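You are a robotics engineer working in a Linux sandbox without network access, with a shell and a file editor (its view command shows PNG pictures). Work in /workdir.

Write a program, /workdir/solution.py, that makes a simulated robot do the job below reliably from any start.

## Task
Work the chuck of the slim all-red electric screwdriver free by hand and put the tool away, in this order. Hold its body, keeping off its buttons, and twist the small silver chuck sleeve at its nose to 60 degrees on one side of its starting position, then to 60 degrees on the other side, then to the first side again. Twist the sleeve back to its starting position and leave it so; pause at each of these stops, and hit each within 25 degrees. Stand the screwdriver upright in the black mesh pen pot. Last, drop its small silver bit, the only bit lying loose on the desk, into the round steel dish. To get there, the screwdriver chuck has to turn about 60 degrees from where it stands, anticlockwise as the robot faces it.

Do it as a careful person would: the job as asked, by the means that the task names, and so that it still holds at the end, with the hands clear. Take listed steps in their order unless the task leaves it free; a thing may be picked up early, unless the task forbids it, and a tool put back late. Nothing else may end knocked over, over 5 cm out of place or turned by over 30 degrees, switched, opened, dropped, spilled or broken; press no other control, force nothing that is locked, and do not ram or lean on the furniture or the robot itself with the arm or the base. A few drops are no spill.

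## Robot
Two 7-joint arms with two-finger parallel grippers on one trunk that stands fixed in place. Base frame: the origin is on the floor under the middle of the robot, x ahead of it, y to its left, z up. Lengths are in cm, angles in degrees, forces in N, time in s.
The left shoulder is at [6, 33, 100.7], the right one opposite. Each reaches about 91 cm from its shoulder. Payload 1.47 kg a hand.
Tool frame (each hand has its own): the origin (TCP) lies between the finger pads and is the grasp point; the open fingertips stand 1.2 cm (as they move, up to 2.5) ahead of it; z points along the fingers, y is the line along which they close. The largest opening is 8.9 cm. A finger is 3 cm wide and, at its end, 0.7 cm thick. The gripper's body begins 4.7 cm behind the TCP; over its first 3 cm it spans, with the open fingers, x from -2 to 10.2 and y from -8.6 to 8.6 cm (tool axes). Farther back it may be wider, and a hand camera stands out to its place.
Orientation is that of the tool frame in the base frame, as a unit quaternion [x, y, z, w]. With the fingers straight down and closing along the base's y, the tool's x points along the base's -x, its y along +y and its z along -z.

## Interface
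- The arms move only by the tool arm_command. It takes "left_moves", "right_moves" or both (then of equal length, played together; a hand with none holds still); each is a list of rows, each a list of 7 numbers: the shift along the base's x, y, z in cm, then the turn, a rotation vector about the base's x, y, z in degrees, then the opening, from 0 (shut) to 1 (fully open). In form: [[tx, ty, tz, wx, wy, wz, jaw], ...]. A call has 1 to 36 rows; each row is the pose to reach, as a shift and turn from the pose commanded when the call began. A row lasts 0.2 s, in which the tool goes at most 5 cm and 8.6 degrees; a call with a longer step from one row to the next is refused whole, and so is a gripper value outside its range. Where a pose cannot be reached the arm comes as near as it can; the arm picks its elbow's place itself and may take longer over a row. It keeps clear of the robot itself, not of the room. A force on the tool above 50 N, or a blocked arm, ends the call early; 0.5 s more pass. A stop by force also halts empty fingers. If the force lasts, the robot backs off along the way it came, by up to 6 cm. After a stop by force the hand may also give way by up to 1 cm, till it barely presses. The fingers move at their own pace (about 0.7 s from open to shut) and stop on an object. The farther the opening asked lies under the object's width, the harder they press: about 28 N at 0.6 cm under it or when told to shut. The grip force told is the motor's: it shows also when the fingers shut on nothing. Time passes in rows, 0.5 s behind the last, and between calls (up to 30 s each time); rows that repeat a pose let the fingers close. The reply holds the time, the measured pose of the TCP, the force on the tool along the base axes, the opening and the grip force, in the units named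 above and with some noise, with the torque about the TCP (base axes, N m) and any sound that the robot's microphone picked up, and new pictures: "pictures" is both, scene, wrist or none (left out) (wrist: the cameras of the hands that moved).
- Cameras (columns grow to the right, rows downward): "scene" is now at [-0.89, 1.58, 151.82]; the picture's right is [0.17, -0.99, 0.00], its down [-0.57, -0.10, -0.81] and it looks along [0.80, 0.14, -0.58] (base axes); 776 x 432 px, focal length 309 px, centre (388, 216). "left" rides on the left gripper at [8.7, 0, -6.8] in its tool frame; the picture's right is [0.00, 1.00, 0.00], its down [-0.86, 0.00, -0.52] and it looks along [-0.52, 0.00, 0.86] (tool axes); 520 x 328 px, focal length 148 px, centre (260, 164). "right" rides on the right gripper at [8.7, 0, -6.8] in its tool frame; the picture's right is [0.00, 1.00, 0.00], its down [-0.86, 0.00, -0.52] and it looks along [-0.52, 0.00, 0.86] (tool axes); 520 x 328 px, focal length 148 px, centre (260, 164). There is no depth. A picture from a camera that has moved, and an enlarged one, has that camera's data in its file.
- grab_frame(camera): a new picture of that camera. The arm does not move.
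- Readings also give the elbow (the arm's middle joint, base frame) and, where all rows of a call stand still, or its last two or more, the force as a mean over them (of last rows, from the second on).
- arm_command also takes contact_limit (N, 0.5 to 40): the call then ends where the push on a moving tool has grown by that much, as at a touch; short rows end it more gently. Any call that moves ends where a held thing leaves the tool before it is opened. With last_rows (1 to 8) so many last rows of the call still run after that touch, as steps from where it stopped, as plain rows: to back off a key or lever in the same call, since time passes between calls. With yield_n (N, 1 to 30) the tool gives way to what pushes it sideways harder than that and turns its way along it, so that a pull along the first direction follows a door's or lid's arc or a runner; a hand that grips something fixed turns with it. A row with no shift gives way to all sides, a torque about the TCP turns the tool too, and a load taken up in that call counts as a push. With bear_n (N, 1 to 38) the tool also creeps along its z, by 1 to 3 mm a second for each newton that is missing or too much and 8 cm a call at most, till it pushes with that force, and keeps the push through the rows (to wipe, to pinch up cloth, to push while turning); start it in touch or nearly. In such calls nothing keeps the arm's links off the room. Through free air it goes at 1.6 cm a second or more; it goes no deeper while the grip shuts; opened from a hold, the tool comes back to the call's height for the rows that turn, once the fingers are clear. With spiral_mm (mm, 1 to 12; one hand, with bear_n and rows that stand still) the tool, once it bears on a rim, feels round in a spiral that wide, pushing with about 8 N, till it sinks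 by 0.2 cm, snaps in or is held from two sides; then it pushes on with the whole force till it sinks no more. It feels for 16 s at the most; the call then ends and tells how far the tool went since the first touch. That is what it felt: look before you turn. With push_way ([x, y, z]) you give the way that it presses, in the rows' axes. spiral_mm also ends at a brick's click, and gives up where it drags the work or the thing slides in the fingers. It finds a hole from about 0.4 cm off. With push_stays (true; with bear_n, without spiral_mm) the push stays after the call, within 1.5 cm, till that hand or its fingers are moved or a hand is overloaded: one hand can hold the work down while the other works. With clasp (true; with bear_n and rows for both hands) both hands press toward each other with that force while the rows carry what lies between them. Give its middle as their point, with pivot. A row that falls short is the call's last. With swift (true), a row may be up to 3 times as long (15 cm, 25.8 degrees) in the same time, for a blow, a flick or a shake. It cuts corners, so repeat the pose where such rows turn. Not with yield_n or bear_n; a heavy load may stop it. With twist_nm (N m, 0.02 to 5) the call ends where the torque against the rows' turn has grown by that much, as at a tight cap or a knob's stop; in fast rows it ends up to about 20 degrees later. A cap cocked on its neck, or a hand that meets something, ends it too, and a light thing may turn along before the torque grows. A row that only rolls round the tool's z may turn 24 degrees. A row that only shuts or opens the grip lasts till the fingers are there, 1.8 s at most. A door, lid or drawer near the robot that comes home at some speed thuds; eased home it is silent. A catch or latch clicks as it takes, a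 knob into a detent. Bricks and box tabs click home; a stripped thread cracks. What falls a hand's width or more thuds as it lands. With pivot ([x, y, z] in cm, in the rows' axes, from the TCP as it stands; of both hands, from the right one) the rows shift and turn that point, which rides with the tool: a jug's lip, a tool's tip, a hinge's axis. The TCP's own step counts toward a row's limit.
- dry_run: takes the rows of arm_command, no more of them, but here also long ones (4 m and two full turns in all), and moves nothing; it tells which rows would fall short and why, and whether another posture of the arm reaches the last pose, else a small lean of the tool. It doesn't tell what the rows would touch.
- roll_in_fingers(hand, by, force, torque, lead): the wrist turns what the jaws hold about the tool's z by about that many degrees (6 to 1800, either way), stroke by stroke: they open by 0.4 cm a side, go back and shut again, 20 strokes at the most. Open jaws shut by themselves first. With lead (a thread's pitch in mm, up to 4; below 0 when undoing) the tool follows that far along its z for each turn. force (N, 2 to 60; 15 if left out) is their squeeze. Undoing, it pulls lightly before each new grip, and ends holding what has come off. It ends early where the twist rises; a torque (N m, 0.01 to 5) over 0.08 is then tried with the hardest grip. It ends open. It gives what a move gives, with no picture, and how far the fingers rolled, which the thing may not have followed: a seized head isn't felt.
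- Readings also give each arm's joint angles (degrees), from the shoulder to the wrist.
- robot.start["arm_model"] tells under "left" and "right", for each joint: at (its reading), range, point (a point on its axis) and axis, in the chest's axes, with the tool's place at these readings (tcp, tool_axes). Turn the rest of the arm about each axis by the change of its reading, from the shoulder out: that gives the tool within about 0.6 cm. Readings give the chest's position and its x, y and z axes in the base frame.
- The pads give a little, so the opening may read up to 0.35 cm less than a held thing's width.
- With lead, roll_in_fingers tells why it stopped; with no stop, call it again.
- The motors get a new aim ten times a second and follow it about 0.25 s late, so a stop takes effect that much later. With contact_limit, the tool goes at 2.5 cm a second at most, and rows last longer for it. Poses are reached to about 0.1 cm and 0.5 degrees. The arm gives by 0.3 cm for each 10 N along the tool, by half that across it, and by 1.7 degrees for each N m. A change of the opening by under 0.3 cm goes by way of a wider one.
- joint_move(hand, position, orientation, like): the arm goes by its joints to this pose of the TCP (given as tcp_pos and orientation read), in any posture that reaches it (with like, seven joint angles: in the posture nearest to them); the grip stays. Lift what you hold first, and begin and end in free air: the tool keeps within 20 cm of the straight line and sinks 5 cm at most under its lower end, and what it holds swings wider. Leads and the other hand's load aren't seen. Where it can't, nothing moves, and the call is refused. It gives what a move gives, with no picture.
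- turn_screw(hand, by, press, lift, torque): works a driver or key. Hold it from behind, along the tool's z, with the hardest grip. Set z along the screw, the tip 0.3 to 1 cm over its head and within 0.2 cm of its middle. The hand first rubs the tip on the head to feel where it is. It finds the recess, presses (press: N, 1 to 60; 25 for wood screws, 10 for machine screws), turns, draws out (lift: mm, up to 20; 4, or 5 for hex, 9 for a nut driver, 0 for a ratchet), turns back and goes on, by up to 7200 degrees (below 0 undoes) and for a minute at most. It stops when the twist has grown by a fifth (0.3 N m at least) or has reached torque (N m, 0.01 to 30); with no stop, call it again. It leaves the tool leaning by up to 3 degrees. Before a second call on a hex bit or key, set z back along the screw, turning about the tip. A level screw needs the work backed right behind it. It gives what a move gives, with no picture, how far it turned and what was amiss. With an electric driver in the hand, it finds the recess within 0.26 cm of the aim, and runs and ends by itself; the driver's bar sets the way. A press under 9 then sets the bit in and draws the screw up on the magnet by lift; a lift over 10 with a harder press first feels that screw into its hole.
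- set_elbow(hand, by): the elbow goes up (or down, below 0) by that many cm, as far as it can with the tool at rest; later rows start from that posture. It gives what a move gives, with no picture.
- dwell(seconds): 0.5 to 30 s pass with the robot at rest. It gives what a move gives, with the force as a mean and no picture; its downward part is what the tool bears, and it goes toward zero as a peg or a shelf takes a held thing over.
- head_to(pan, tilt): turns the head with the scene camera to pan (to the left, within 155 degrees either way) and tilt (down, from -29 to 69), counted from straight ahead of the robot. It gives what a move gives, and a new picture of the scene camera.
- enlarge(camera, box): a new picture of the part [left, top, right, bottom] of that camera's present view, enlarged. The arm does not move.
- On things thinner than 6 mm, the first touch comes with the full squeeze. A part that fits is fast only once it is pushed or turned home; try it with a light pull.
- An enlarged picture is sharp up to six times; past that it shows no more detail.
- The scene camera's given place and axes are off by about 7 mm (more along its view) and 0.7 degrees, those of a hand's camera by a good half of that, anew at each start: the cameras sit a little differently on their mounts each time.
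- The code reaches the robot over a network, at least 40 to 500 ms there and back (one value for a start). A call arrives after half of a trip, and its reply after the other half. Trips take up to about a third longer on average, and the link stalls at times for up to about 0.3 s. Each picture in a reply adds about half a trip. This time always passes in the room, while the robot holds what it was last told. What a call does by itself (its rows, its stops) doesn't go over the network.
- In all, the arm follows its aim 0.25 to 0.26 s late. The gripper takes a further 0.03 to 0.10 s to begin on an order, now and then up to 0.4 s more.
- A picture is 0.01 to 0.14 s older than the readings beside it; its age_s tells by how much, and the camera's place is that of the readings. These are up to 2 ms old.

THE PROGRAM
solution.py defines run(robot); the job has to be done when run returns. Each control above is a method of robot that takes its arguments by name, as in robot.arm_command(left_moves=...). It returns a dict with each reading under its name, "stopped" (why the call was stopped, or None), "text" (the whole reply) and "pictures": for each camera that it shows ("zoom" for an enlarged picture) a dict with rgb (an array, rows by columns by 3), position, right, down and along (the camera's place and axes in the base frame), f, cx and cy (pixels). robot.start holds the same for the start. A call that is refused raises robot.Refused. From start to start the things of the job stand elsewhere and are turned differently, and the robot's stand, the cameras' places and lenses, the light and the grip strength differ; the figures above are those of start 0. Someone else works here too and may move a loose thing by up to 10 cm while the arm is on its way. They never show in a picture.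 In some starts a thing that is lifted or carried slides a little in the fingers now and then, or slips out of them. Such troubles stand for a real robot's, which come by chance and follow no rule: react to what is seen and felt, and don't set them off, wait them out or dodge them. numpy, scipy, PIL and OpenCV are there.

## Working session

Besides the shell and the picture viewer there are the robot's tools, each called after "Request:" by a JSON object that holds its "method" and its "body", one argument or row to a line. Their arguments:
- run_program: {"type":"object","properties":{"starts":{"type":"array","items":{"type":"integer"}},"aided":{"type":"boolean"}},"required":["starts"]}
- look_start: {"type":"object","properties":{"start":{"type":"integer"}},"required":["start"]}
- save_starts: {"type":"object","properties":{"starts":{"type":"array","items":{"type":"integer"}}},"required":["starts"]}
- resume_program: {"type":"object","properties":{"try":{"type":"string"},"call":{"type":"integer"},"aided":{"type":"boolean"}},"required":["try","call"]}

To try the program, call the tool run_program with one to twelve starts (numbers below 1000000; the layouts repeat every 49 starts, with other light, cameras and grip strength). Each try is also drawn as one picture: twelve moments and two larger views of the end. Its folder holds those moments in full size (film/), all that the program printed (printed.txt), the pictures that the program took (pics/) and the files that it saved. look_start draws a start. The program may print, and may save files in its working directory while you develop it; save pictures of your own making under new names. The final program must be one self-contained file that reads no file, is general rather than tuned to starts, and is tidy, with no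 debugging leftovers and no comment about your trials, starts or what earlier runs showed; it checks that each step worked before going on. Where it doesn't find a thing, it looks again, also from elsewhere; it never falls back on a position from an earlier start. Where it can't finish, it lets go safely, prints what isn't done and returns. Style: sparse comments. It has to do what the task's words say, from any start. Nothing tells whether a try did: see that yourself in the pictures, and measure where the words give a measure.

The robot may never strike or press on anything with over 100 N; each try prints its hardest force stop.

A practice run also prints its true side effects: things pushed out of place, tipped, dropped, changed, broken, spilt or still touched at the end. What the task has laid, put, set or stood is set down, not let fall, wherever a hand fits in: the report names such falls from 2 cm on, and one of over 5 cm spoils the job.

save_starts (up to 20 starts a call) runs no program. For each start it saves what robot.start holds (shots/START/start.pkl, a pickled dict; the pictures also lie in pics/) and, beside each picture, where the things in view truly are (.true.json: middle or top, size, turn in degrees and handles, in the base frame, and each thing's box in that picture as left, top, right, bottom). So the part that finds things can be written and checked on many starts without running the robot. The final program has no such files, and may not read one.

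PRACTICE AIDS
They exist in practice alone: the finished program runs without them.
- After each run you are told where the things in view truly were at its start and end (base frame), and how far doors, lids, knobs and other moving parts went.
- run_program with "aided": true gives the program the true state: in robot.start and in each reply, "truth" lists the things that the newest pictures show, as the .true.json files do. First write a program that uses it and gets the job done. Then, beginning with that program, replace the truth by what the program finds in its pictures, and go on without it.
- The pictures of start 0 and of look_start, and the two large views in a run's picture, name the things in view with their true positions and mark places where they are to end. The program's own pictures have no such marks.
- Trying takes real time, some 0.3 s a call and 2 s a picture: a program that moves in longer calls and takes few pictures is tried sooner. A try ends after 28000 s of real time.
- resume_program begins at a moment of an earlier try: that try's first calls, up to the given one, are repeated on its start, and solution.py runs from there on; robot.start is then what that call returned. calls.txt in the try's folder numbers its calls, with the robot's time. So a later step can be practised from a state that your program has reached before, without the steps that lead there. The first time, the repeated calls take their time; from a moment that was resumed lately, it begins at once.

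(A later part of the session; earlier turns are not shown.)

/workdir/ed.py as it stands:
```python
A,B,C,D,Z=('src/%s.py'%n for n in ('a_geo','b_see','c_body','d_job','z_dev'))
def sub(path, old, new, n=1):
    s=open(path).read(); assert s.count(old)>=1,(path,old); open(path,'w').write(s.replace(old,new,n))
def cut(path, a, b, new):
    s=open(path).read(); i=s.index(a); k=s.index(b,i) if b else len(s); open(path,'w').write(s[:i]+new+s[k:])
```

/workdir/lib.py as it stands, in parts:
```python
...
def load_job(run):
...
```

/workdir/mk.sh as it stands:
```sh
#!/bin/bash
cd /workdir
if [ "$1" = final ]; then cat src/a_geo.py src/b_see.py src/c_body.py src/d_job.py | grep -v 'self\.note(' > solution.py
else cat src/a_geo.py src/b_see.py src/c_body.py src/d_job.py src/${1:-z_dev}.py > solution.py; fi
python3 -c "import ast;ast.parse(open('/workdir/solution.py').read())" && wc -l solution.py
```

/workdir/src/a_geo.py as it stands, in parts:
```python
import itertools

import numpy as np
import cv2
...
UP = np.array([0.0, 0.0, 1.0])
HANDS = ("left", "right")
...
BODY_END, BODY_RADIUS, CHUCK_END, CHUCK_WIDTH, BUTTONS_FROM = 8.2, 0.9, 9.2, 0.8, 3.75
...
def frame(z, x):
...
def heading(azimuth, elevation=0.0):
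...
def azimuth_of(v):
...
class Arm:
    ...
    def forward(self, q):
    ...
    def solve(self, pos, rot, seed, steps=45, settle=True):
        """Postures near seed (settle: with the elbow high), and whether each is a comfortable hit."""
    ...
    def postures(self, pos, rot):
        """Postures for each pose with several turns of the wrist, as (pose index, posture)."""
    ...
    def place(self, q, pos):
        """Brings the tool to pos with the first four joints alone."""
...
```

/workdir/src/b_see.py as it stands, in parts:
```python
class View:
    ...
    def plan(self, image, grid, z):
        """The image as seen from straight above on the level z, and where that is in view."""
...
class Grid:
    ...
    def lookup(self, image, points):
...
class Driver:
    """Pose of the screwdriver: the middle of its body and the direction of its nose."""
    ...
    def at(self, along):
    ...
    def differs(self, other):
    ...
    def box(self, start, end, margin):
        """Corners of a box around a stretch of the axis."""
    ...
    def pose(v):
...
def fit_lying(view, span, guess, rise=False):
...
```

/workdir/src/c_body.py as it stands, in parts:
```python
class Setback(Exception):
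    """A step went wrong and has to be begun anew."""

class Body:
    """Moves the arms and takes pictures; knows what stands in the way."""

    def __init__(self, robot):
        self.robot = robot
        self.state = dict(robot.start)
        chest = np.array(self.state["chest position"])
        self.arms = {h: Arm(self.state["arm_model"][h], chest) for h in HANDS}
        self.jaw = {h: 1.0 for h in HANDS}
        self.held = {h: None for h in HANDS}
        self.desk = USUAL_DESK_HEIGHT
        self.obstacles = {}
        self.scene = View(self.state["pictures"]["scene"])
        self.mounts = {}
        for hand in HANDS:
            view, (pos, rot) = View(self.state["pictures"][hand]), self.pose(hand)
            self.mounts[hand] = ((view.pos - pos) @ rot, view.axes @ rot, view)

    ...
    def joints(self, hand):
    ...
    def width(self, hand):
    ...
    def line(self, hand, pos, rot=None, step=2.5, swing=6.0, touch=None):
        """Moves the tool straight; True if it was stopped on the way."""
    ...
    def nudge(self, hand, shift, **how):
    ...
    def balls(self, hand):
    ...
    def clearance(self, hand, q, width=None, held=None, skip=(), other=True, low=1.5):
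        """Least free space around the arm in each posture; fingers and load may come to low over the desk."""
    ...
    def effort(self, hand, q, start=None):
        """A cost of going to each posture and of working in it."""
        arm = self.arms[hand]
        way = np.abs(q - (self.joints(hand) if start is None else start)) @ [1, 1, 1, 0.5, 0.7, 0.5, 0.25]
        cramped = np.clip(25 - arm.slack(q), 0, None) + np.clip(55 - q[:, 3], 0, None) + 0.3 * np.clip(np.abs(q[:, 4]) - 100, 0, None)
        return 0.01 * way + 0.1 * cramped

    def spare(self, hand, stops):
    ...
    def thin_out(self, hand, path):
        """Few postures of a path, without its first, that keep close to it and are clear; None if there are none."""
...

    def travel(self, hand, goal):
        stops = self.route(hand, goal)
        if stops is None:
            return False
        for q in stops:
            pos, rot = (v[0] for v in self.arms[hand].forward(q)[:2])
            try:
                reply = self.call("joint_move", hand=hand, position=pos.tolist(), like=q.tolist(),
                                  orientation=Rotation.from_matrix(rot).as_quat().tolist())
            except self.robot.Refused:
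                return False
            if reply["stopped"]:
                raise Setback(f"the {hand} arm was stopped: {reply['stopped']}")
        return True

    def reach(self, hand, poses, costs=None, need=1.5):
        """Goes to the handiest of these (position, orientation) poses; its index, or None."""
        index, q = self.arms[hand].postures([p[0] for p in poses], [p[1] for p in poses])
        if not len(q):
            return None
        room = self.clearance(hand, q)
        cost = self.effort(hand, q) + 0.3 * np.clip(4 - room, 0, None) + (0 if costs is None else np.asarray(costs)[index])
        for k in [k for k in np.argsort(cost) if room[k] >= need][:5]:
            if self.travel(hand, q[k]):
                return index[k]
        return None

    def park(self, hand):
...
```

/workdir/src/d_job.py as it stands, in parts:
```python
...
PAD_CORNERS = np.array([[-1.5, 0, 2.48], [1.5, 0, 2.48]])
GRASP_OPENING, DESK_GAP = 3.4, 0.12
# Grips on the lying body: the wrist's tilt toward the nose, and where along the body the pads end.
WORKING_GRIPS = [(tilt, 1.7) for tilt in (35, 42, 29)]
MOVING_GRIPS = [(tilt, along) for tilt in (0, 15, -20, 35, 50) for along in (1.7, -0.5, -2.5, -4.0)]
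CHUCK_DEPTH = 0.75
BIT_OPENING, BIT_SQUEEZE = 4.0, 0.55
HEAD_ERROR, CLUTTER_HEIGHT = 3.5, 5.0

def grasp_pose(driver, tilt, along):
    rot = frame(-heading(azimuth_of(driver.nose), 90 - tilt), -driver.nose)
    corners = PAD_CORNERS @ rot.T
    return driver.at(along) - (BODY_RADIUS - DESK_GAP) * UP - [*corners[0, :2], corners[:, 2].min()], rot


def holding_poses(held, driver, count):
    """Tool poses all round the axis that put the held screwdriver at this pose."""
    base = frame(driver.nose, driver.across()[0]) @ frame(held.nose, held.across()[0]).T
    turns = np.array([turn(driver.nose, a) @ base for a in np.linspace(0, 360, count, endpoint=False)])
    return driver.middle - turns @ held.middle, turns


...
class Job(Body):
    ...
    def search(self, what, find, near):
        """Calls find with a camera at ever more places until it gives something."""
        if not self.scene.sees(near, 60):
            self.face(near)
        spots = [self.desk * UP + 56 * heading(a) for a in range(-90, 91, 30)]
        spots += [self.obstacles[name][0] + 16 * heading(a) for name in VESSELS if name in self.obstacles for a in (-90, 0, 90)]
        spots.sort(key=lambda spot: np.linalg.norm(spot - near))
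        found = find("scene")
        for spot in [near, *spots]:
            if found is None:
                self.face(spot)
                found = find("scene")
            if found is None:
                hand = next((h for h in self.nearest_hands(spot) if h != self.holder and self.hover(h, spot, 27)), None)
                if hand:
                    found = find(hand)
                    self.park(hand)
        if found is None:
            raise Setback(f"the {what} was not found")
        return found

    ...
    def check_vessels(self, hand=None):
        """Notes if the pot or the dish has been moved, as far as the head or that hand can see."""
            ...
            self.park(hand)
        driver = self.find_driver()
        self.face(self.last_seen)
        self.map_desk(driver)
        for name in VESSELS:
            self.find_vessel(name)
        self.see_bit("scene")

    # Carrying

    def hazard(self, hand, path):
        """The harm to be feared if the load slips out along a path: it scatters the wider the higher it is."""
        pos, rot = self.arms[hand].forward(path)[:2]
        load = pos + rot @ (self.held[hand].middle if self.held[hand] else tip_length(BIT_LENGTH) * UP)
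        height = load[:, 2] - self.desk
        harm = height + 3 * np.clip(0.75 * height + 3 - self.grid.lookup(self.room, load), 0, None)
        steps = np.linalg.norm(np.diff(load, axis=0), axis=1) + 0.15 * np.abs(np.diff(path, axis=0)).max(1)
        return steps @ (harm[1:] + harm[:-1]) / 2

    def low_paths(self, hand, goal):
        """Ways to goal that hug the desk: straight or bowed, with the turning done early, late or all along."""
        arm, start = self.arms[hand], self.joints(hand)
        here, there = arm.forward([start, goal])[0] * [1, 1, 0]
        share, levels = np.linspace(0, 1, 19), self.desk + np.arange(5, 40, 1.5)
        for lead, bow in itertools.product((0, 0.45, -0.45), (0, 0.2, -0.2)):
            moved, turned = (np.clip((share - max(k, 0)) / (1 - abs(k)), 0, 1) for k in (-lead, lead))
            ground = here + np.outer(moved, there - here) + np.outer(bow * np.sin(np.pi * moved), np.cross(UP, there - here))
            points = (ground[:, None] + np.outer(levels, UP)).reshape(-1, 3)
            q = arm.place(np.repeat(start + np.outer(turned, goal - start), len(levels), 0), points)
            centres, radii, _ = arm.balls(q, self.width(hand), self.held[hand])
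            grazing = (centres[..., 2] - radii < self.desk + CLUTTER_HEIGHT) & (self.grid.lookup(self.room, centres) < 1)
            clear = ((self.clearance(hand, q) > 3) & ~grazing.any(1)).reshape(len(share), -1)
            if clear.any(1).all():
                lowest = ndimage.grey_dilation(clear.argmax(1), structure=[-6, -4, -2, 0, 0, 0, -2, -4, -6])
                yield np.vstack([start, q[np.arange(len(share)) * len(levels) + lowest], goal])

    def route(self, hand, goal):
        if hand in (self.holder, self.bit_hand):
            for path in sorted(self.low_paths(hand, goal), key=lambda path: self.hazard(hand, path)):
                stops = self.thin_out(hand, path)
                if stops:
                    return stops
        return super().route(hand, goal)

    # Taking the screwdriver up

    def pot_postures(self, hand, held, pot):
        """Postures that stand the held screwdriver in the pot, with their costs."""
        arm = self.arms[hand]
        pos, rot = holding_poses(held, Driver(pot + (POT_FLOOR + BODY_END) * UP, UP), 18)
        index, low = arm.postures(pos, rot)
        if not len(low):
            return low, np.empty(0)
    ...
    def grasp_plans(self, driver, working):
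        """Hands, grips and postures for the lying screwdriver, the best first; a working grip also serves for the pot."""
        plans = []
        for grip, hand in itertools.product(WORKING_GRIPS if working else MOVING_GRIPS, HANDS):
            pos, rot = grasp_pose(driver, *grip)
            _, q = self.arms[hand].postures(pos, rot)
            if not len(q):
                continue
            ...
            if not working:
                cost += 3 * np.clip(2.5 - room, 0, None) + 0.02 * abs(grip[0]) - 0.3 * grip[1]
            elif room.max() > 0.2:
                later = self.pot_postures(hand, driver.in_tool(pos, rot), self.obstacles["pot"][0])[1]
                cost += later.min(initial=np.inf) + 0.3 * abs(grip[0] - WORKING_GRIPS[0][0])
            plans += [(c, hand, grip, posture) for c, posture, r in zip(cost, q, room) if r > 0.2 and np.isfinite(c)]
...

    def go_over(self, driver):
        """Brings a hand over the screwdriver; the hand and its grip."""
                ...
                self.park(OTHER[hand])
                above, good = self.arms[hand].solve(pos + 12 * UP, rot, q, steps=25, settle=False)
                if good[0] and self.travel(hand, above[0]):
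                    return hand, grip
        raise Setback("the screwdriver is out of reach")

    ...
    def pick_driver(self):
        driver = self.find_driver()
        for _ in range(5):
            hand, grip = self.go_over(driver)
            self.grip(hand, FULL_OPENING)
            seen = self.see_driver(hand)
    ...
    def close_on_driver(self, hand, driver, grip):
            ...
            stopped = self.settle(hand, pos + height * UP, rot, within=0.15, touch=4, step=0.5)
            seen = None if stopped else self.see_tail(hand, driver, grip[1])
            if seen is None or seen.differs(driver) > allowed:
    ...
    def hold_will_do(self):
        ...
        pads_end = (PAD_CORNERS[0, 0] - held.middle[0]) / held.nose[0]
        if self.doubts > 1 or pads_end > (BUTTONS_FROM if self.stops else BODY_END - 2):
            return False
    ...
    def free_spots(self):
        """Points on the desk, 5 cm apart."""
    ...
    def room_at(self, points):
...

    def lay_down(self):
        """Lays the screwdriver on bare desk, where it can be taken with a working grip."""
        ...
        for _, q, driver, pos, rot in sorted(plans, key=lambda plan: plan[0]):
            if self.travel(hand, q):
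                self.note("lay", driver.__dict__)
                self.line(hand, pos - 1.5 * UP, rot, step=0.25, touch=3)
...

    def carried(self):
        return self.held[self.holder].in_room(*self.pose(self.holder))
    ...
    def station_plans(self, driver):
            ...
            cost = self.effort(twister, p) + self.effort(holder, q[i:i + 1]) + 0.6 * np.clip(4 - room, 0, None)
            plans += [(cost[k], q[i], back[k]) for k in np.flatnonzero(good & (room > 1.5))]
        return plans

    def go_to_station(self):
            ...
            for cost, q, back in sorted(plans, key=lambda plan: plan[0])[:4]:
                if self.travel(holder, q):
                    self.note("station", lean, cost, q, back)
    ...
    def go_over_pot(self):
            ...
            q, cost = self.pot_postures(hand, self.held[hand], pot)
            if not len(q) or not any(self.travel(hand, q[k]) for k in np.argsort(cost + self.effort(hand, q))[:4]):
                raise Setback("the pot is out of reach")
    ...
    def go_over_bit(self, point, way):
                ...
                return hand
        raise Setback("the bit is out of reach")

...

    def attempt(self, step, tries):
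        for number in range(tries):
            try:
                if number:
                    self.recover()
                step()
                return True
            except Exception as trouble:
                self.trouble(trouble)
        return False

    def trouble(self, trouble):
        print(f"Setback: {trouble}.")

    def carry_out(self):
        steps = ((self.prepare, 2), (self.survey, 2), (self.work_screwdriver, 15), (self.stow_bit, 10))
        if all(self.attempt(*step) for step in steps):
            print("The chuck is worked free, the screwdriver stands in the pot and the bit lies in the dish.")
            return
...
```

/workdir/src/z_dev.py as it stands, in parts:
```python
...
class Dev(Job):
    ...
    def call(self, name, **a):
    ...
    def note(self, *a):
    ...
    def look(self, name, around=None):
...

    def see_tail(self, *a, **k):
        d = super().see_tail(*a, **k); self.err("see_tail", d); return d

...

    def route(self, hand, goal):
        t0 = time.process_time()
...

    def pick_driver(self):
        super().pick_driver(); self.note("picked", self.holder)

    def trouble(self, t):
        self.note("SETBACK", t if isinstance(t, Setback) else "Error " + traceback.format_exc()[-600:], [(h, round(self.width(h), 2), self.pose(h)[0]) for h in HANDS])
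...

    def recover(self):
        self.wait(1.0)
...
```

```bash
cd /workdir && python3 - <<'EOF'
exec(open('ed.py').read())
sub(C,'''class Body:
''','''class Impasse(Setback):
    """A setback that a new beginning is unlikely to cure."""


class Body:
''')
sub(C,'''        self.obstacles = {}
''','''        self.obstacles = {}
        self.chance, self.unrest = np.random.default_rng(0), 0
''')
sub(C,'''        """A cost of going to each posture and of working in it."""''','''        """A cost of going to each posture and of working in it; a setback that repeats shuffles the choice."""''')
sub(C,'''        return 0.01 * way + 0.1 * cramped
''','''        return 0.01 * way + 0.1 * cramped + self.unrest * self.chance.random(len(q))
''')
cut(C,'    def travel(self, hand, goal):','    def reach(self','''    def swing(self, hand, q, splits=2):
        """One move by the joints, in halves where the robot refuses it whole."""
        pos, rot = (v[0] for v in self.arms[hand].forward(q)[:2])
        try:
            reply = self.call("joint_move", hand=hand, position=pos.tolist(), like=q.tolist(),
                              orientation=Rotation.from_matrix(rot).as_quat().tolist())
        except self.robot.Refused:
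            return splits > 0 and all(self.swing(hand, stop, splits - 1) for stop in ((self.joints(hand) + q) / 2, q))
        if reply["stopped"]:
            raise Setback(f"the {hand} arm was {reply['stopped']}")
        return True

    def travel(self, hand, goal):
        stops = self.route(hand, goal)
        return stops is not None and all(self.swing(hand, q) for q in stops)

''')
cut(D,'    # Carrying','    # Taking the screwdriver up','''    # Carrying

    def hazard(self, path):
        """The harm to be feared if the screwdriver slips out along a path: it scatters the wider the higher it is."""
        pos, rot = self.arms[self.holder].forward(path)[:2]
        middle = pos + rot @ self.held[self.holder].middle
        height = middle[:, 2] - self.desk
        harm = height + 3 * np.clip(0.75 * height + 3 - self.grid.lookup(self.room, middle), 0, None)
        steps = np.linalg.norm(np.diff(middle, axis=0), axis=1) + 0.15 * np.abs(np.diff(path, axis=0)).max(1)
        return steps @ (harm[1:] + harm[:-1]) / 2

    def low_paths(self, goal):
        """Ways to goal that hug the desk: straight or bowed, with the turning done early, late or all along."""
        hand = self.holder
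        arm, start = self.arms[hand], self.joints(hand)
        here, there = arm.forward([start, goal])[0] * [1, 1, 0]
        share, levels = np.linspace(0, 1, 19), self.desk + np.arange(5, 40, 1.5)
        for lead, bow in itertools.product((0, 0.45, -0.45), (0, 0.2, -0.2)):
            moved, turned = (np.clip((share - max(k, 0)) / (1 - abs(k)), 0, 1) for k in (-lead, lead))
            ground = here + np.outer(moved, there - here) + np.outer(bow * np.sin(np.pi * moved), np.cross(UP, there - here))
            points = (ground[:, None] + np.outer(levels, UP)).reshape(-1, 3)
            q = arm.place(np.repeat(start + np.outer(turned, goal - start), len(levels), 0), points)
            centres, radii, _ = arm.balls(q, self.width(hand), self.held[hand])
            grazing = (centres[..., 2] - radii < self.desk + CLUTTER_HEIGHT) & (self.grid.lookup(self.room, centres) < 1)
            clear = ((self.clearance(hand, q) > 3) & ~grazing.any(1)).reshape(len(share), -1)
            if clear.any(1).all():
                lowest = ndimage.grey_dilation(clear.argmax(1), structure=[-6, -4, -2, 0, 0, 0, -2, -4, -6])
                yield np.vstack([start, q[np.arange(len(share)) * len(levels) + lowest], goal])

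    def carry(self, goal):
        """Takes the screwdriver along, low over the desk if that can be done."""
        routes = (self.thin_out(self.holder, path) for path in sorted(self.low_paths(goal), key=self.hazard))
        stops = next(filter(None, routes), None)
        self.note("carry", stops and len(stops))
        return bool(stops) and all(self.swing(self.holder, q) for q in stops) or self.travel(self.holder, goal)

''')
sub(D,'''            if self.travel(hand, q):
                self.note("lay"''','''            if self.carry(q):
                self.note("lay"''')
sub(D,'if self.travel(holder, q):','if self.carry(q):')
sub(D,'any(self.travel(hand, q[k]) for k in np.argsort(cost + self.effort(hand, q))[:4])','any(self.carry(q[k]) for k in np.argsort(cost + self.effort(hand, q))[:4])')
sub(D,'''            plans += [(cost[k], q[i], back[k]) for k in np.flatnonzero(good & (room > 1.5))]
''','''            plans += [(cost[k], q[i], back[k]) for k in np.argsort(cost) if good[k] and room[k] > 1.5][:1]
''')
# impasses
sub(D,'raise Setback(f"the {what} was not found")','raise Impasse(f"the {what} was not found")')
sub(D,'raise Setback("the screwdriver is out of reach")','raise Impasse("the screwdriver is out of reach")')
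sub(D,'raise Setback("the bit is out of reach")','raise Impasse("the bit is out of reach")')
cut(D,'    def attempt(self','    def carry_out','''    def attempt(self, step, tries):
        troubles, self.unrest = [], 0
        while len(troubles) < tries:
            try:
                if troubles:
                    self.recover()
                step()
                return True
            except Exception as trouble:
                print(f"Setback: {trouble}.")
                self.note("SETBACK", trouble if isinstance(trouble, Setback) else "Error " + traceback.format_exc()[-600:], [(h, round(self.width(h), 2), self.pose(h)[0]) for h in HANDS])
                self.unrest = min(troubles.count(str(trouble)), 3)
                troubles.append(str(trouble))
                if isinstance(trouble, Impasse) and self.unrest > 1:
                    break
        return False

''')
cut(Z,'    def trouble(self','    def recover','')
cut(Z,'    def route(self','    def pick_driver','')
# flipped grips
sub(D,'''# Grips on the lying body: the wrist's tilt toward the nose, and where along the body the pads end.
WORKING_GRIPS = [(tilt, 1.7) for tilt in (35, 42, 29)]
MOVING_GRIPS = [(tilt, along) for tilt in (0, 15, -20, 35, 50) for along in (1.7, -0.5, -2.5, -4.0)]
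''','''# Grips on the lying body: the end that the wrist tilts to (1 for the nose), that tilt, and how far that way the pads reach.
Grip = namedtuple("Grip", "end tilt along")
WORKING_GRIPS = [Grip(1, tilt, 1.7) for tilt in (35, 42, 29)]
MOVING_GRIPS = [Grip(end, tilt, along) for end, places in ((1, (1.7, -0.5, -2.5, -4.0)), (-1, (1.7, 4.0)))
                for tilt in (0, 18, 35, 52) for along in places]
''')
sub(A,'import itertools\n','import itertools\nfrom collections import namedtuple\n')
cut(D,'def grasp_pose(','def holding_poses','''def grasp_pose(driver, grip):
    way = grip.end * driver.nose
    rot = frame(-heading(azimuth_of(way), 90 - grip.tilt), -way)
    corners = PAD_CORNERS @ rot.T
    return driver.middle + grip.along * way - (BODY_RADIUS - DESK_GAP) * UP - [*corners[0, :2], corners[:, 2].min()], rot


''')
s=open(D).read().replace('grasp_pose(driver, *grip)','grasp_pose(driver, grip)'); open(D,'w').write(s)
sub(D,'0.02 * abs(grip[0]) - 0.3 * grip[1]','0.02 * grip.tilt + 0.3 * abs(grip.along - 1.7) - grip.end')
sub(D,'0.3 * abs(grip[0] - WORKING_GRIPS[0][0])','0.3 * abs(grip.tilt - WORKING_GRIPS[0].tilt)')
cut(D,'    def see_tail(self','    def pick_driver','''    def see_ahead(self, hand, driver, grip):
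        """Measures the lying screwdriver by the part of it that the fingers don't hide."""
        view = self.look(hand, driver.box(-grip.end * BODY_END, grip.end, 2.2))
        return fit_lying(view, sorted((-99 * grip.end, (grip.along - 2.7) * grip.end)), driver)

''')
sub(D,'self.see_tail(hand, driver, grip[1])','self.see_ahead(hand, driver, grip)')
sub(Z,'''    def see_tail(self, *a, **k):
        d = super().see_tail(*a, **k)''','''    def see_ahead(self, *a, **k):
        d = super().see_ahead(*a, **k)''')
sub(D,'''    def go_over(self, driver):''','''    def go_over(self, driver, height):''')
sub(D,'solve(pos + 12 * UP, rot, q, steps=25','solve(pos + height * UP, rot, q, steps=25')
sub(D,'''        for _ in range(5):
            hand, grip = self.go_over(driver)
''','''        for height in (12, 12, 15, 10, 13):
            hand, grip = self.go_over(driver, height)
''')
sub(D,'''        if self.doubts > 1 or pads_end >''','''        if self.doubts > 1 or held.nose[0] > 0 or pads_end >''')
cut(D,'    def lay_down(self):','    def carried(self):','''    def lying_places(self):
        """Poses for the held screwdriver on bare desk, nose more or less to the robot, with their costs; the best first."""
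        now, pot, spots, places = self.carried(), self.obstacles["pot"][0], self.free_spots(), []
        for spot, angle in itertools.product(spots[self.room_at(spots) > 3], range(-120, 121, 30)):
            driver = Driver(spot + BODY_RADIUS * UP, heading(azimuth_of(-spot) + angle))
            axis = driver.at(np.linspace(-BODY_END, BODY_END, 7))
            room = self.room_at(axis).min()
            if self.bit_place is not None:
                room = min(room, np.linalg.norm(axis - self.bit_place, axis=1).min() - 2)
            if room > 1:
                crowded = np.clip(6 - room, 0, None) + np.clip(20 - np.linalg.norm(axis - pot, axis=1).min(), 0, None)
                awkward = 0.2 * max(np.hypot(*spot[:2]) - 62, 0) + 0.1 * max(abs(angle) - 60, 0)
                places.append((crowded + awkward + 0.1 * driver.differs(now), driver))
        return sorted(places, key=lambda place: place[0])

    def lay_down(self):
        """Lays the screwdriver where it can be taken with a working grip."""
        hand, held = self.holder, self.held[self.holder]
        arm, in_hand = self.arms[hand], frame(held.nose, [0, -np.sign(held.nose[0]), 0])
        self.check_vessels()
        places = self.lying_places()[:200]
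        rot = np.array([frame(driver.nose, np.cross(UP, driver.nose)) @ in_hand.T for _, driver in places])
        pos = [driver.middle for _, driver in places] - rot @ held.middle
        index, q = arm.postures(pos + 3 * UP, rot)
        good = arm.solve(pos[index] - UP, rot[index], q, steps=20, settle=False)[1] & (self.clearance(hand, q) > 1)
        plans = []
        for k in np.unique(index[good])[:25]:
            (cost, driver), postures = places[k], q[good & (index == k)]
            again = self.grasp_plans(driver, True)
            plans += zip(cost + self.effort(hand, postures) + (again[0][0] if again else 50), postures, itertools.repeat(k))
            if again and len(plans) > 8:
                break
        for _, posture, k in sorted(plans, key=lambda plan: plan[0]):
            if self.carry(posture):
                self.note("lay", places[k][1].__dict__)
                self.line(hand, pos[k] - 1.5 * UP, rot[k], step=0.25, touch=3)
                self.grip(hand, GRASP_OPENING)
                self.holder, self.held[hand] = None, None
                self.last_seen = places[k][1].middle - BODY_RADIUS * UP
                self.nudge(hand, 10 * UP, step=1.5)
                self.park(hand)
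                return
        raise Setback("there is no place to lay the screwdriver down")

''')
EOF
./mk.sh; cat > t1.py <<'EOF'
exec(open('lib.py').read())
j=load_job('023_start20'); j.chance=np.random.default_rng(0); j.unrest=0
j.obstacles.pop('screwdriver',None)
print(j.obstacles)
# reach map: for headings x positions, W = working, M = moving, F = flipped, . = none
t0=time.time()
for x in (55,65,72,77,82):
  row=''
  for y in (-14,0,15):
    for h in range(0,360,30):
        d=Driver([x,y,75.9],heading(h))
        if j.grasp_plans(d,True): c='W'
        else:
            p=j.grasp_plans(d,False); c='.' if not p else 'M' if p[0][2].end>0 else 'F'
        row+=c
    row+='  '
  print(x,row)
print(time.time()-t0)
d=Driver([77.1,-14.4,75.9],heading(43)); print([(round(p[0],1),p[1],p[2]) for p in j.grasp_plans(d,False)[:4]])
EOF
timeout 550 python3 t1.py
```

```text
1682 solution.py
{'pot': (array([ 67.12, -27.86,  75.  ]), 4.3, 9.8), 'dish': (array([56.48, 42.55, 75.  ]), 7.7, 4.2)}
55 WMWWWWWWWWWW  WWWWWWWWWWWW  WWWWWWWWWWWM  
65 MFMWWWWWWMMM  MMWWWWWWWWWM  MMWWWWWWWWMF  
72 MFFFWWWWMMMM  MMMWWWWWWWMM  MMMWWWWWWMMM  
77 MFFFWWWWWWFM  FFF.WWWWW.FF  MMFWWWWWWFMF  
82 FFF..WWWW.FF  FFF.WWWWW.FF  FF..WWWW..FF  
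71.25987601280212
[(np.float64(3.6), 'right', Grip(end=-1, tilt=18, along=1.7)), (np.float64(3.6), 'right', Grip(end=-1, tilt=18, along=1.7)), (np.float64(3.6), 'right', Grip(end=-1, tilt=18, along=1.7)), (np.float64(5.0), 'right', Grip(end=-1, tilt=0, along=4.0))]
```

```bash
cd /workdir && sed -i 's/^DROP, SEED = .*/DROP, SEED = 0.13, 1/' src/z_dev.py && ./mk.sh && rm -f runs/01*/views.pkl && df -h /workdir | tail -1
```

```text
1682 solution.py
/dev/vda        252G  7.3G   74G   9% /
```

Request:
{"method": "run_program", "body": {
  "starts": [20,25,26,30,34,35,36,37],
  "aided": true
}}

```text
start 20: the program ran to its end; ended at 175 s after 127 calls; force stops 0; side effects: none; picture: runs/028_start20/film.png
truly, at the start (base frame, cm): red electric screwdriver middle [73.4, -8.4, 75.9], turned -103.0 degrees; pen pot top [70.2, -28.6, 75.4], turned -49.0 degrees; dish top [58.4, 43.2, 76.4], turned -22.0 degrees; steel parts dish middle [58.4, 43.2, 77.1], turned -22.0 degrees; pen pot middle [70.2, -28.6, 79.9], turned -49.0 degrees
truly, at the end (base frame, cm): red electric screwdriver middle [70.3, -27.6, 83.6], turned -77.0 degrees; pen pot top [70.2, -28.6, 75.4], turned -49.0 degrees; fitted cross bit middle [56.3, 42.8, 76.6], turned -61.0 degrees; dish top [58.4, 43.2, 76.4], turned -22.0 degrees; steel parts dish middle [58.4, 43.2, 77.1], turned -22.0 degrees
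truly, parts that move: screwdriver chuck turns from 0 (shut) to 360 (open) degrees: 0 at the start, -60.2 to 60.2 on the way, 0.2 at the end; screwdriver tighten button slides from 0 (shut) to 1 (open) mm: -0 at the start, -0 to -0 on the way, -0 at the end; screwdriver loosen button slides from 0 (shut) to 1 (open) mm: -0 at the start, -0 to -0 on the way, -0 at the end; mouse main button slides from 0 (shut) to 1 (open) mm: -0 at the start, -0 to -0 on the way, -0 at the end; keyboard right arrow key slides from 0 (shut) to 3 (open) mm: -0 at the start, -0 to -0 on the way, -0 at the end; keyboard page down key slides from 0 (shut) to 3 (open) mm: -0 at the start, -0 to -0 on the way, -0 at the end; mouse menu button slides from 0 (shut) to 1 (open) mm: -0 at the start, -0 to -0 on the way, -0 at the end; mouse wheel turns from 0 (shut) to 360 (open) degrees: 0 at the start, 0 to 0 on the way, 0 at the end
The chuck is worked free, the screwdriver stands in the pot and the bit lies in the dish.

start 25: the program ran to its end; ended at 359 s after 244 calls; force stops 0; side effects: none; picture: runs/028_start25/film.png
truly, at the start (base frame, cm): red electric screwdriver middle [45.0, 1.0, 75.9], turned 107.0 degrees; pen pot top [54.8, -19.6, 75.4], turned -68.0 degrees; dish top [58.7, 47.9, 76.4], turned 145.0 degrees; pen pot middle [54.8, -19.6, 79.9], turned -68.0 degrees; black adapter plug middle [74.5, -10.6, 75.4], turned -160.0 degrees; marker pen middle [72.5, -26.0, 75.9], turned -84.0 degrees; steel parts dish middle [58.7, 47.9, 77.1], turned 145.0 degrees
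truly, at the end (base frame, cm): red electric screwdriver middle [55.1, -20.2, 83.6], turned 151.0 degrees; pen pot top [54.8, -19.6, 75.4], turned -68.0 degrees; fitted cross bit middle [59.8, 46.9, 76.6], turned 119.0 degrees; dish top [58.7, 47.9, 76.4], turned 145.0 degrees; steel parts dish middle [58.7, 47.9, 77.1], turned 145.0 degrees
truly, parts that move: screwdriver chuck turns from 0 (shut) to 360 (open) degrees: 0 at the start, -60.2 to 59.6 on the way, -0.3 at the end; keyboard space key slides from 0 (shut) to 3 (open) mm: -0 at the start, -0 to -0 on the way, -0 at the end; mouse menu button slides from 0 (shut) to 1 (open) mm: -0 at the start, -0 to -0 on the way, -0 at the end; keyboard second shift key slides from 0 (shut) to 3 (open) mm: -0 at the start, -0 to -0 on the way, -0 at the end; keyboard enter key slides from 0 (shut) to 3 (open) mm: -0 at the start, -0 to -0 on the way, -0 at the end; keyboard backspace key slides from 0 (shut) to 3 (open) mm: -0 at the start, -0 to -0 on the way, -0 at the end; keyboard right arrow key slides from 0 (shut) to 3 (open) mm: -0 at the start, -0 to -0 on the way, -0 at the end; keyboard down arrow key slides from 0 (shut) to 3 (open) mm: -0 at the start, -0 to -0 on the way, -0 at the end
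Setback: the left arm was stopped (left hand): the held thing left the tool; the commanded pose is now the measured one.
Setback: the screwdriver slipped out.
Setback: test drop.
The chuck is worked free, the screwdriver stands in the pot and the bit lies in the dish.

start 26: the program ran to its end; ended at 599 s after 417 calls; force stops 0; side effects: none; picture: runs/028_start26/film.png
truly, at the start (base frame, cm): red electric screwdriver middle [53.6, -8.0, 75.9], turned -120.0 degrees; pen pot top [53.0, -23.8, 75.4], turned -59.0 degrees; dish top [54.9, 32.3, 76.4], turned -3.0 degrees; pen pot middle [53.0, -23.8, 79.9], turned -59.0 degrees; steel parts dish middle [54.9, 32.3, 77.1], turned -3.0 degrees
truly, at the end (base frame, cm): red electric screwdriver middle [54.2, -18.2, 83.2], turned 16.0 degrees; screwdriver chuck middle [54.2, -18.2, 91.9], turned to -0.5 degrees (shut 0.0, open 360.0); pen pot top [53.0, -23.8, 75.4], turned -59.0 degrees
truly, parts that move: screwdriver chuck turns from 0 (shut) to 360 (open) degrees: 0 at the start, -60.4 to 59.9 on the way, -0.5 at the end; screwdriver tighten button slides from 0 (shut) to 1 (open) mm: -0 at the start, -0 to -0 on the way, -0 at the end; screwdriver loosen button slides from 0 (shut) to 1 (open) mm: -0 at the start, -0 to -0 on the way, -0 at the end; keyboard second shift key slides from 0 (shut) to 3 (open) mm: -0 at the start, -0 to -0 on the way, -0 at the end; keyboard enter key slides from 0 (shut) to 3 (open) mm: -0 at the start, -0 to -0 on the way, -0 at the end; mouse menu button slides from 0 (shut) to 1 (open) mm: -0 at the start, -0 to -0 on the way, -0 at the end; mouse main button slides from 0 (shut) to 1 (open) mm: -0 at the start, -0 to -0 on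 the way, -0 at the end; keyboard right arrow key slides from 0 (shut) to 3 (open) mm: -0 at the start, -0 to -0 on the way, -0 at the end
Setback: test drop.
Setback: the screwdriver was not found.
Setback: the screwdriver was not found.
Setback: the screwdriver was not found.
Not done: stand the screwdriver in the pot, drop the bit into the dish.

start 30: the program ran to its end; ended at 683 s after 507 calls; force stops 0; side effects: screwdriver on the floor; screwdriver was dropped, not set down; picture: runs/028_start30/film.png
truly, at the start (base frame, cm): red electric screwdriver middle [63.4, -18.5, 75.9], turned -178.0 degrees; pen pot top [50.0, -33.7, 75.4], turned -114.0 degrees; dish top [52.9, 23.5, 76.4], turned -135.0 degrees; pen pot middle [50.0, -33.7, 79.9], turned -114.0 degrees; steel parts dish middle [52.9, 23.5, 77.1], turned -135.0 degrees; keyboard down arrow key middle [76.4, 14.7, 77.1], slid to -0.0 (shut 0.0, open 0.3); keyboard left arrow key middle [76.4, 16.6, 77.1], slid to -0.0 (shut 0.0, open 0.3); keyboard right arrow key middle [76.4, 12.8, 77.1], slid to -0.0 (shut 0.0, open 0.3); keyboard second alt key middle [76.5, 22.4, 77.1], slid to -0.0 (shut 0.0, open 0.3); drive adapter cable middle [70.7, 33.3, 75.5]; keyboard up arrow key middle [78.3, 14.7, 77.2], slid to -0.0 (shut 0.0, open 0.3); keyboard second shift key middle [78.3, 17.3, 77.2], slid to -0.0 (shut 0.0, open 0.3); marker pen middle [72.5, -31.0, 75.9], turned -84.0 degrees
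truly, at the end (base frame, cm): red electric screwdriver middle [22.9, -32.2, 0.9], turned 23.0 degrees; pen pot top [50.0, -33.7, 75.4], turned -114.0 degrees; dish top [52.9, 23.5, 76.4], turned -135.0 degrees; pen pot middle [50.0, -33.7, 79.9], turned -114.0 degrees
truly, parts that move: keyboard down arrow key slides from 0 (shut) to 3 (open) mm: -0 at the start, -0 to -0 on the way, -0 at the end; keyboard left arrow key slides from 0 (shut) to 3 (open) mm: -0 at the start, -0 to -0 on the way, -0 at the end; keyboard right arrow key slides from 0 (shut) to 3 (open) mm: -0 at the start, -0 to -0 on the way, -0 at the end; keyboard second alt key slides from 0 (shut) to 3 (open) mm: -0 at the start, -0 to -0 on the way, -0 at the end; keyboard up arrow key slides from 0 (shut) to 3 (open) mm: -0 at the start, -0 to -0 on the way, -0 at the end; keyboard second shift key slides from 0 (shut) to 3 (open) mm: -0 at the start, -0 to -0 on the way, -0 at the end; keyboard second control key slides from 0 (shut) to 3 (open) mm: -0 at the start, -0 to -0 on the way, -0 at the end; keyboard fn key slides from 0 (shut) to 3 (open) mm: -0 at the start, -0 to -0 on the way, -0 at the end
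Setback: the right arm was stopped (right hand): the held thing left the tool; the commanded pose is now the measured one.
Setback: the screwdriver slipped out.
Setback: the right arm was stopped (right hand): the held thing left the tool; the commanded pose is now the measured one.
Setback: test drop.
Setback: the left arm was stopped (left hand): the held thing left the tool; the commanded pose is now the measured one.
Setback: the screwdriver was not found.
Setback: the screwdriver was not found.
Setback: the screwdriver was not found.
Not done: stand the screwdriver in the pot, drop the bit into the dish.

start 34: the program ran to its end; ended at 495 s after 408 calls; force stops 0; side effects: none; picture: runs/028_start34/film.png
truly, at the start (base frame, cm): red electric screwdriver middle [68.8, 3.8, 75.9], turned -152.0 degrees; pen pot top [59.9, -30.9, 75.4], turned 130.0 degrees; dish top [65.0, 42.1, 76.4], turned 13.0 degrees; steel parts dish middle [65.0, 42.1, 77.1], turned 13.0 degrees; pen pot middle [59.9, -30.9, 79.9], turned 130.0 degrees; drive adapter cable middle [80.7, 33.3, 75.5]
truly, at the end (base frame, cm): red electric screwdriver middle [56.6, -23.1, 83.2], turned 54.0 degrees; screwdriver chuck middle [56.6, -23.1, 91.9], turned to -0.0 degrees (shut 0.0, open 360.0); pen pot top [59.9, -30.9, 75.4], turned 130.0 degrees; screwdriver tighten button middle [55.7, -23.3, 89.2], slid to -0.0 (shut 0.0, open 0.1)
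truly, parts that move: screwdriver chuck turns from 0 (shut) to 360 (open) degrees: 0 at the start, -60 to 59.7 on the way, -0 at the end; screwdriver tighten button slides from 0 (shut) to 1 (open) mm: -0 at the start, -0 to -0 on the way, -0 at the end; screwdriver loosen button slides from 0 (shut) to 1 (open) mm: -0 at the start, -0 to -0 on the way, -0 at the end; keyboard second shift key slides from 0 (shut) to 3 (open) mm: -0 at the start, -0 to -0 on the way, -0 at the end; keyboard enter key slides from 0 (shut) to 3 (open) mm: -0 at the start, -0 to -0 on the way, -0 at the end; keyboard backspace key slides from 0 (shut) to 3 (open) mm: -0 at the start, -0 to -0 on the way, -0 at the end; keyboard space key slides from 0 (shut) to 3 (open) mm: -0 at the start, -0 to -0 on the way, -0 at the end; keyboard right arrow key slides from 0 (shut) to 3 (open) mm: -0 at the start, -0 to -0 on the way, -0 at the end
Setback: test drop.
Setback: the screwdriver was not found.
Setback: the screwdriver was not found.
Setback: the screwdriver was not found.
Not done: stand the screwdriver in the pot, drop the bit into the dish.

start 35: the program ran to its end; ended at 232 s after 181 calls; force stops 0; side effects: none; picture: runs/028_start35/film.png
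truly, at the start (base frame, cm): red electric screwdriver middle [59.5, 7.1, 75.9], turned 151.0 degrees; pen pot top [64.8, -21.2, 75.4], turned 112.0 degrees; dish top [63.0, 50.2, 76.4], turned 31.0 degrees; pen pot middle [64.8, -21.2, 79.9], turned 112.0 degrees; black adapter plug middle [79.5, -10.6, 75.4], turned -160.0 degrees; steel parts dish middle [63.0, 50.2, 77.1], turned 31.0 degrees
truly, at the end (base frame, cm): fitted cross bit middle [63.7, 51.0, 76.6], turned -120.0 degrees; dish top [63.0, 50.2, 76.4], turned 31.0 degrees
truly, parts that move: screwdriver chuck turns from 0 (shut) to 360 (open) degrees: 0 at the start, -60.3 to 60.2 on the way, -0.1 at the end; screwdriver tighten button slides from 0 (shut) to 1 (open) mm: -0 at the start, -0 to -0 on the way, -0 at the end; screwdriver loosen button slides from 0 (shut) to 1 (open) mm: -0 at the start, -0 to -0 on the way, -0 at the end; keyboard space key slides from 0 (shut) to 3 (open) mm: -0 at the start, -0 to -0 on the way, -0 at the end; keyboard alt key slides from 0 (shut) to 3 (open) mm: -0 at the start, -0 to -0 on the way, -0 at the end; mouse main button slides from 0 (shut) to 1 (open) mm: -0 at the start, -0 to -0 on the way, -0 at the end; keyboard second shift key slides from 0 (shut) to 3 (open) mm: -0 at the start, -0 to -0 on the way, -0 at the end; mouse menu button slides from 0 (shut) to 1 (open) mm: -0 at the start, -0 to -0 on the way, -0 at the end
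Setback: test drop.
The chuck is worked free, the screwdriver stands in the pot and the bit lies in the dish.

start 36: the program ran to its end; ended at 564 s after 449 calls; force stops 0; side effects: none; picture: runs/028_start36/film.png
truly, at the start (base frame, cm): red electric screwdriver middle [66.7, -0.3, 75.9], turned 171.0 degrees; pen pot top [71.9, -20.3, 75.4], turned 21.0 degrees; dish top [64.0, 31.2, 76.4], turned -2.0 degrees; pen pot middle [71.9, -20.3, 79.9], turned 21.0 degrees; steel parts dish middle [64.0, 31.2, 77.1], turned -2.0 degrees
truly, at the end (base frame, cm): red electric screwdriver middle [65.2, -16.4, 83.2], turned -49.0 degrees; screwdriver chuck middle [65.2, -16.4, 91.9], turned to 0.6 degrees (shut 0.0, open 360.0); pen pot top [71.9, -20.3, 75.4], turned 21.0 degrees
truly, parts that move: screwdriver chuck turns from 0 (shut) to 360 (open) degrees: 0 at the start, -59.6 to 60 on the way, 0.6 at the end; screwdriver tighten button slides from 0 (shut) to 1 (open) mm: -0 at the start, -0 to -0 on the way, -0 at the end; screwdriver loosen button slides from 0 (shut) to 1 (open) mm: -0 at the start, -0 to -0 on the way, -0 at the end; keyboard left arrow key slides from 0 (shut) to 3 (open) mm: -0 at the start, -0 to -0 on the way, -0 at the end; keyboard down arrow key slides from 0 (shut) to 3 (open) mm: -0 at the start, -0 to -0 on the way, -0 at the end; keyboard right arrow key slides from 0 (shut) to 3 (open) mm: -0 at the start, -0 to -0 on the way, -0 at the end; mouse menu button slides from 0 (shut) to 1 (open) mm: -0 at the start, -0 to -0 on the way, -0 at the end; mouse wheel turns from 0 (shut) to 360 (open) degrees: 0 at the start, 0 to 0 on the way, 0 at the end
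Setback: test drop.
Setback: the screwdriver is out of reach.
Setback: the screwdriver was not found.
Setback: the screwdriver is out of reach.
Setback: the screwdriver was not found.
Setback: the screwdriver is out of reach.
Not done: stand the screwdriver in the pot, drop the bit into the dish.

start 37: the program ran to its end; ended at 285 s after 164 calls; force stops 0; side effects: none; picture: runs/028_start37/film.png
truly, at the start (base frame, cm): red electric screwdriver middle [54.8, 3.7, 75.9], turned -109.0 degrees; pen pot top [72.6, -9.4, 75.4], turned -139.0 degrees; dish top [59.0, 28.0, 76.4], turned -153.0 degrees; steel parts dish middle [59.0, 28.0, 77.1], turned -153.0 degrees; pen pot middle [72.6, -9.4, 79.9], turned -139.0 degrees
truly, at the end (base frame, cm): fitted cross bit middle [59.4, 28.0, 76.6], turned -38.0 degrees; dish top [59.0, 28.0, 76.4], turned -153.0 degrees
truly, parts that move: screwdriver chuck turns from 0 (shut) to 360 (open) degrees: 0 at the start, -60 to 60.1 on the way, 0.2 at the end; screwdriver tighten button slides from 0 (shut) to 1 (open) mm: -0 at the start, -0 to -0 on the way, -0 at the end; screwdriver loosen button slides from 0 (shut) to 1 (open) mm: -0 at the start, -0 to -0 on the way, -0 at the end; keyboard second shift key slides from 0 (shut) to 3 (open) mm: -0 at the start, -0 to -0 on the way, -0 at the end; keyboard enter key slides from 0 (shut) to 3 (open) mm: -0 at the start, -0 to -0 on the way, -0 at the end; keyboard right arrow key slides from 0 (shut) to 3 (open) mm: -0 at the start, -0 to -0 on the way, -0 at the end; keyboard down arrow key slides from 0 (shut) to 3 (open) mm: -0 at the start, -0 to -0 on the way, -0 at the end; keyboard page down key slides from 0 (shut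) to 3 (open) mm: -0 at the start, -0 to -0 on the way, -0 at the end
Setback: the bit slipped out.
The chuck is worked free, the screwdriver stands in the pot and the bit lies in the dish.
```

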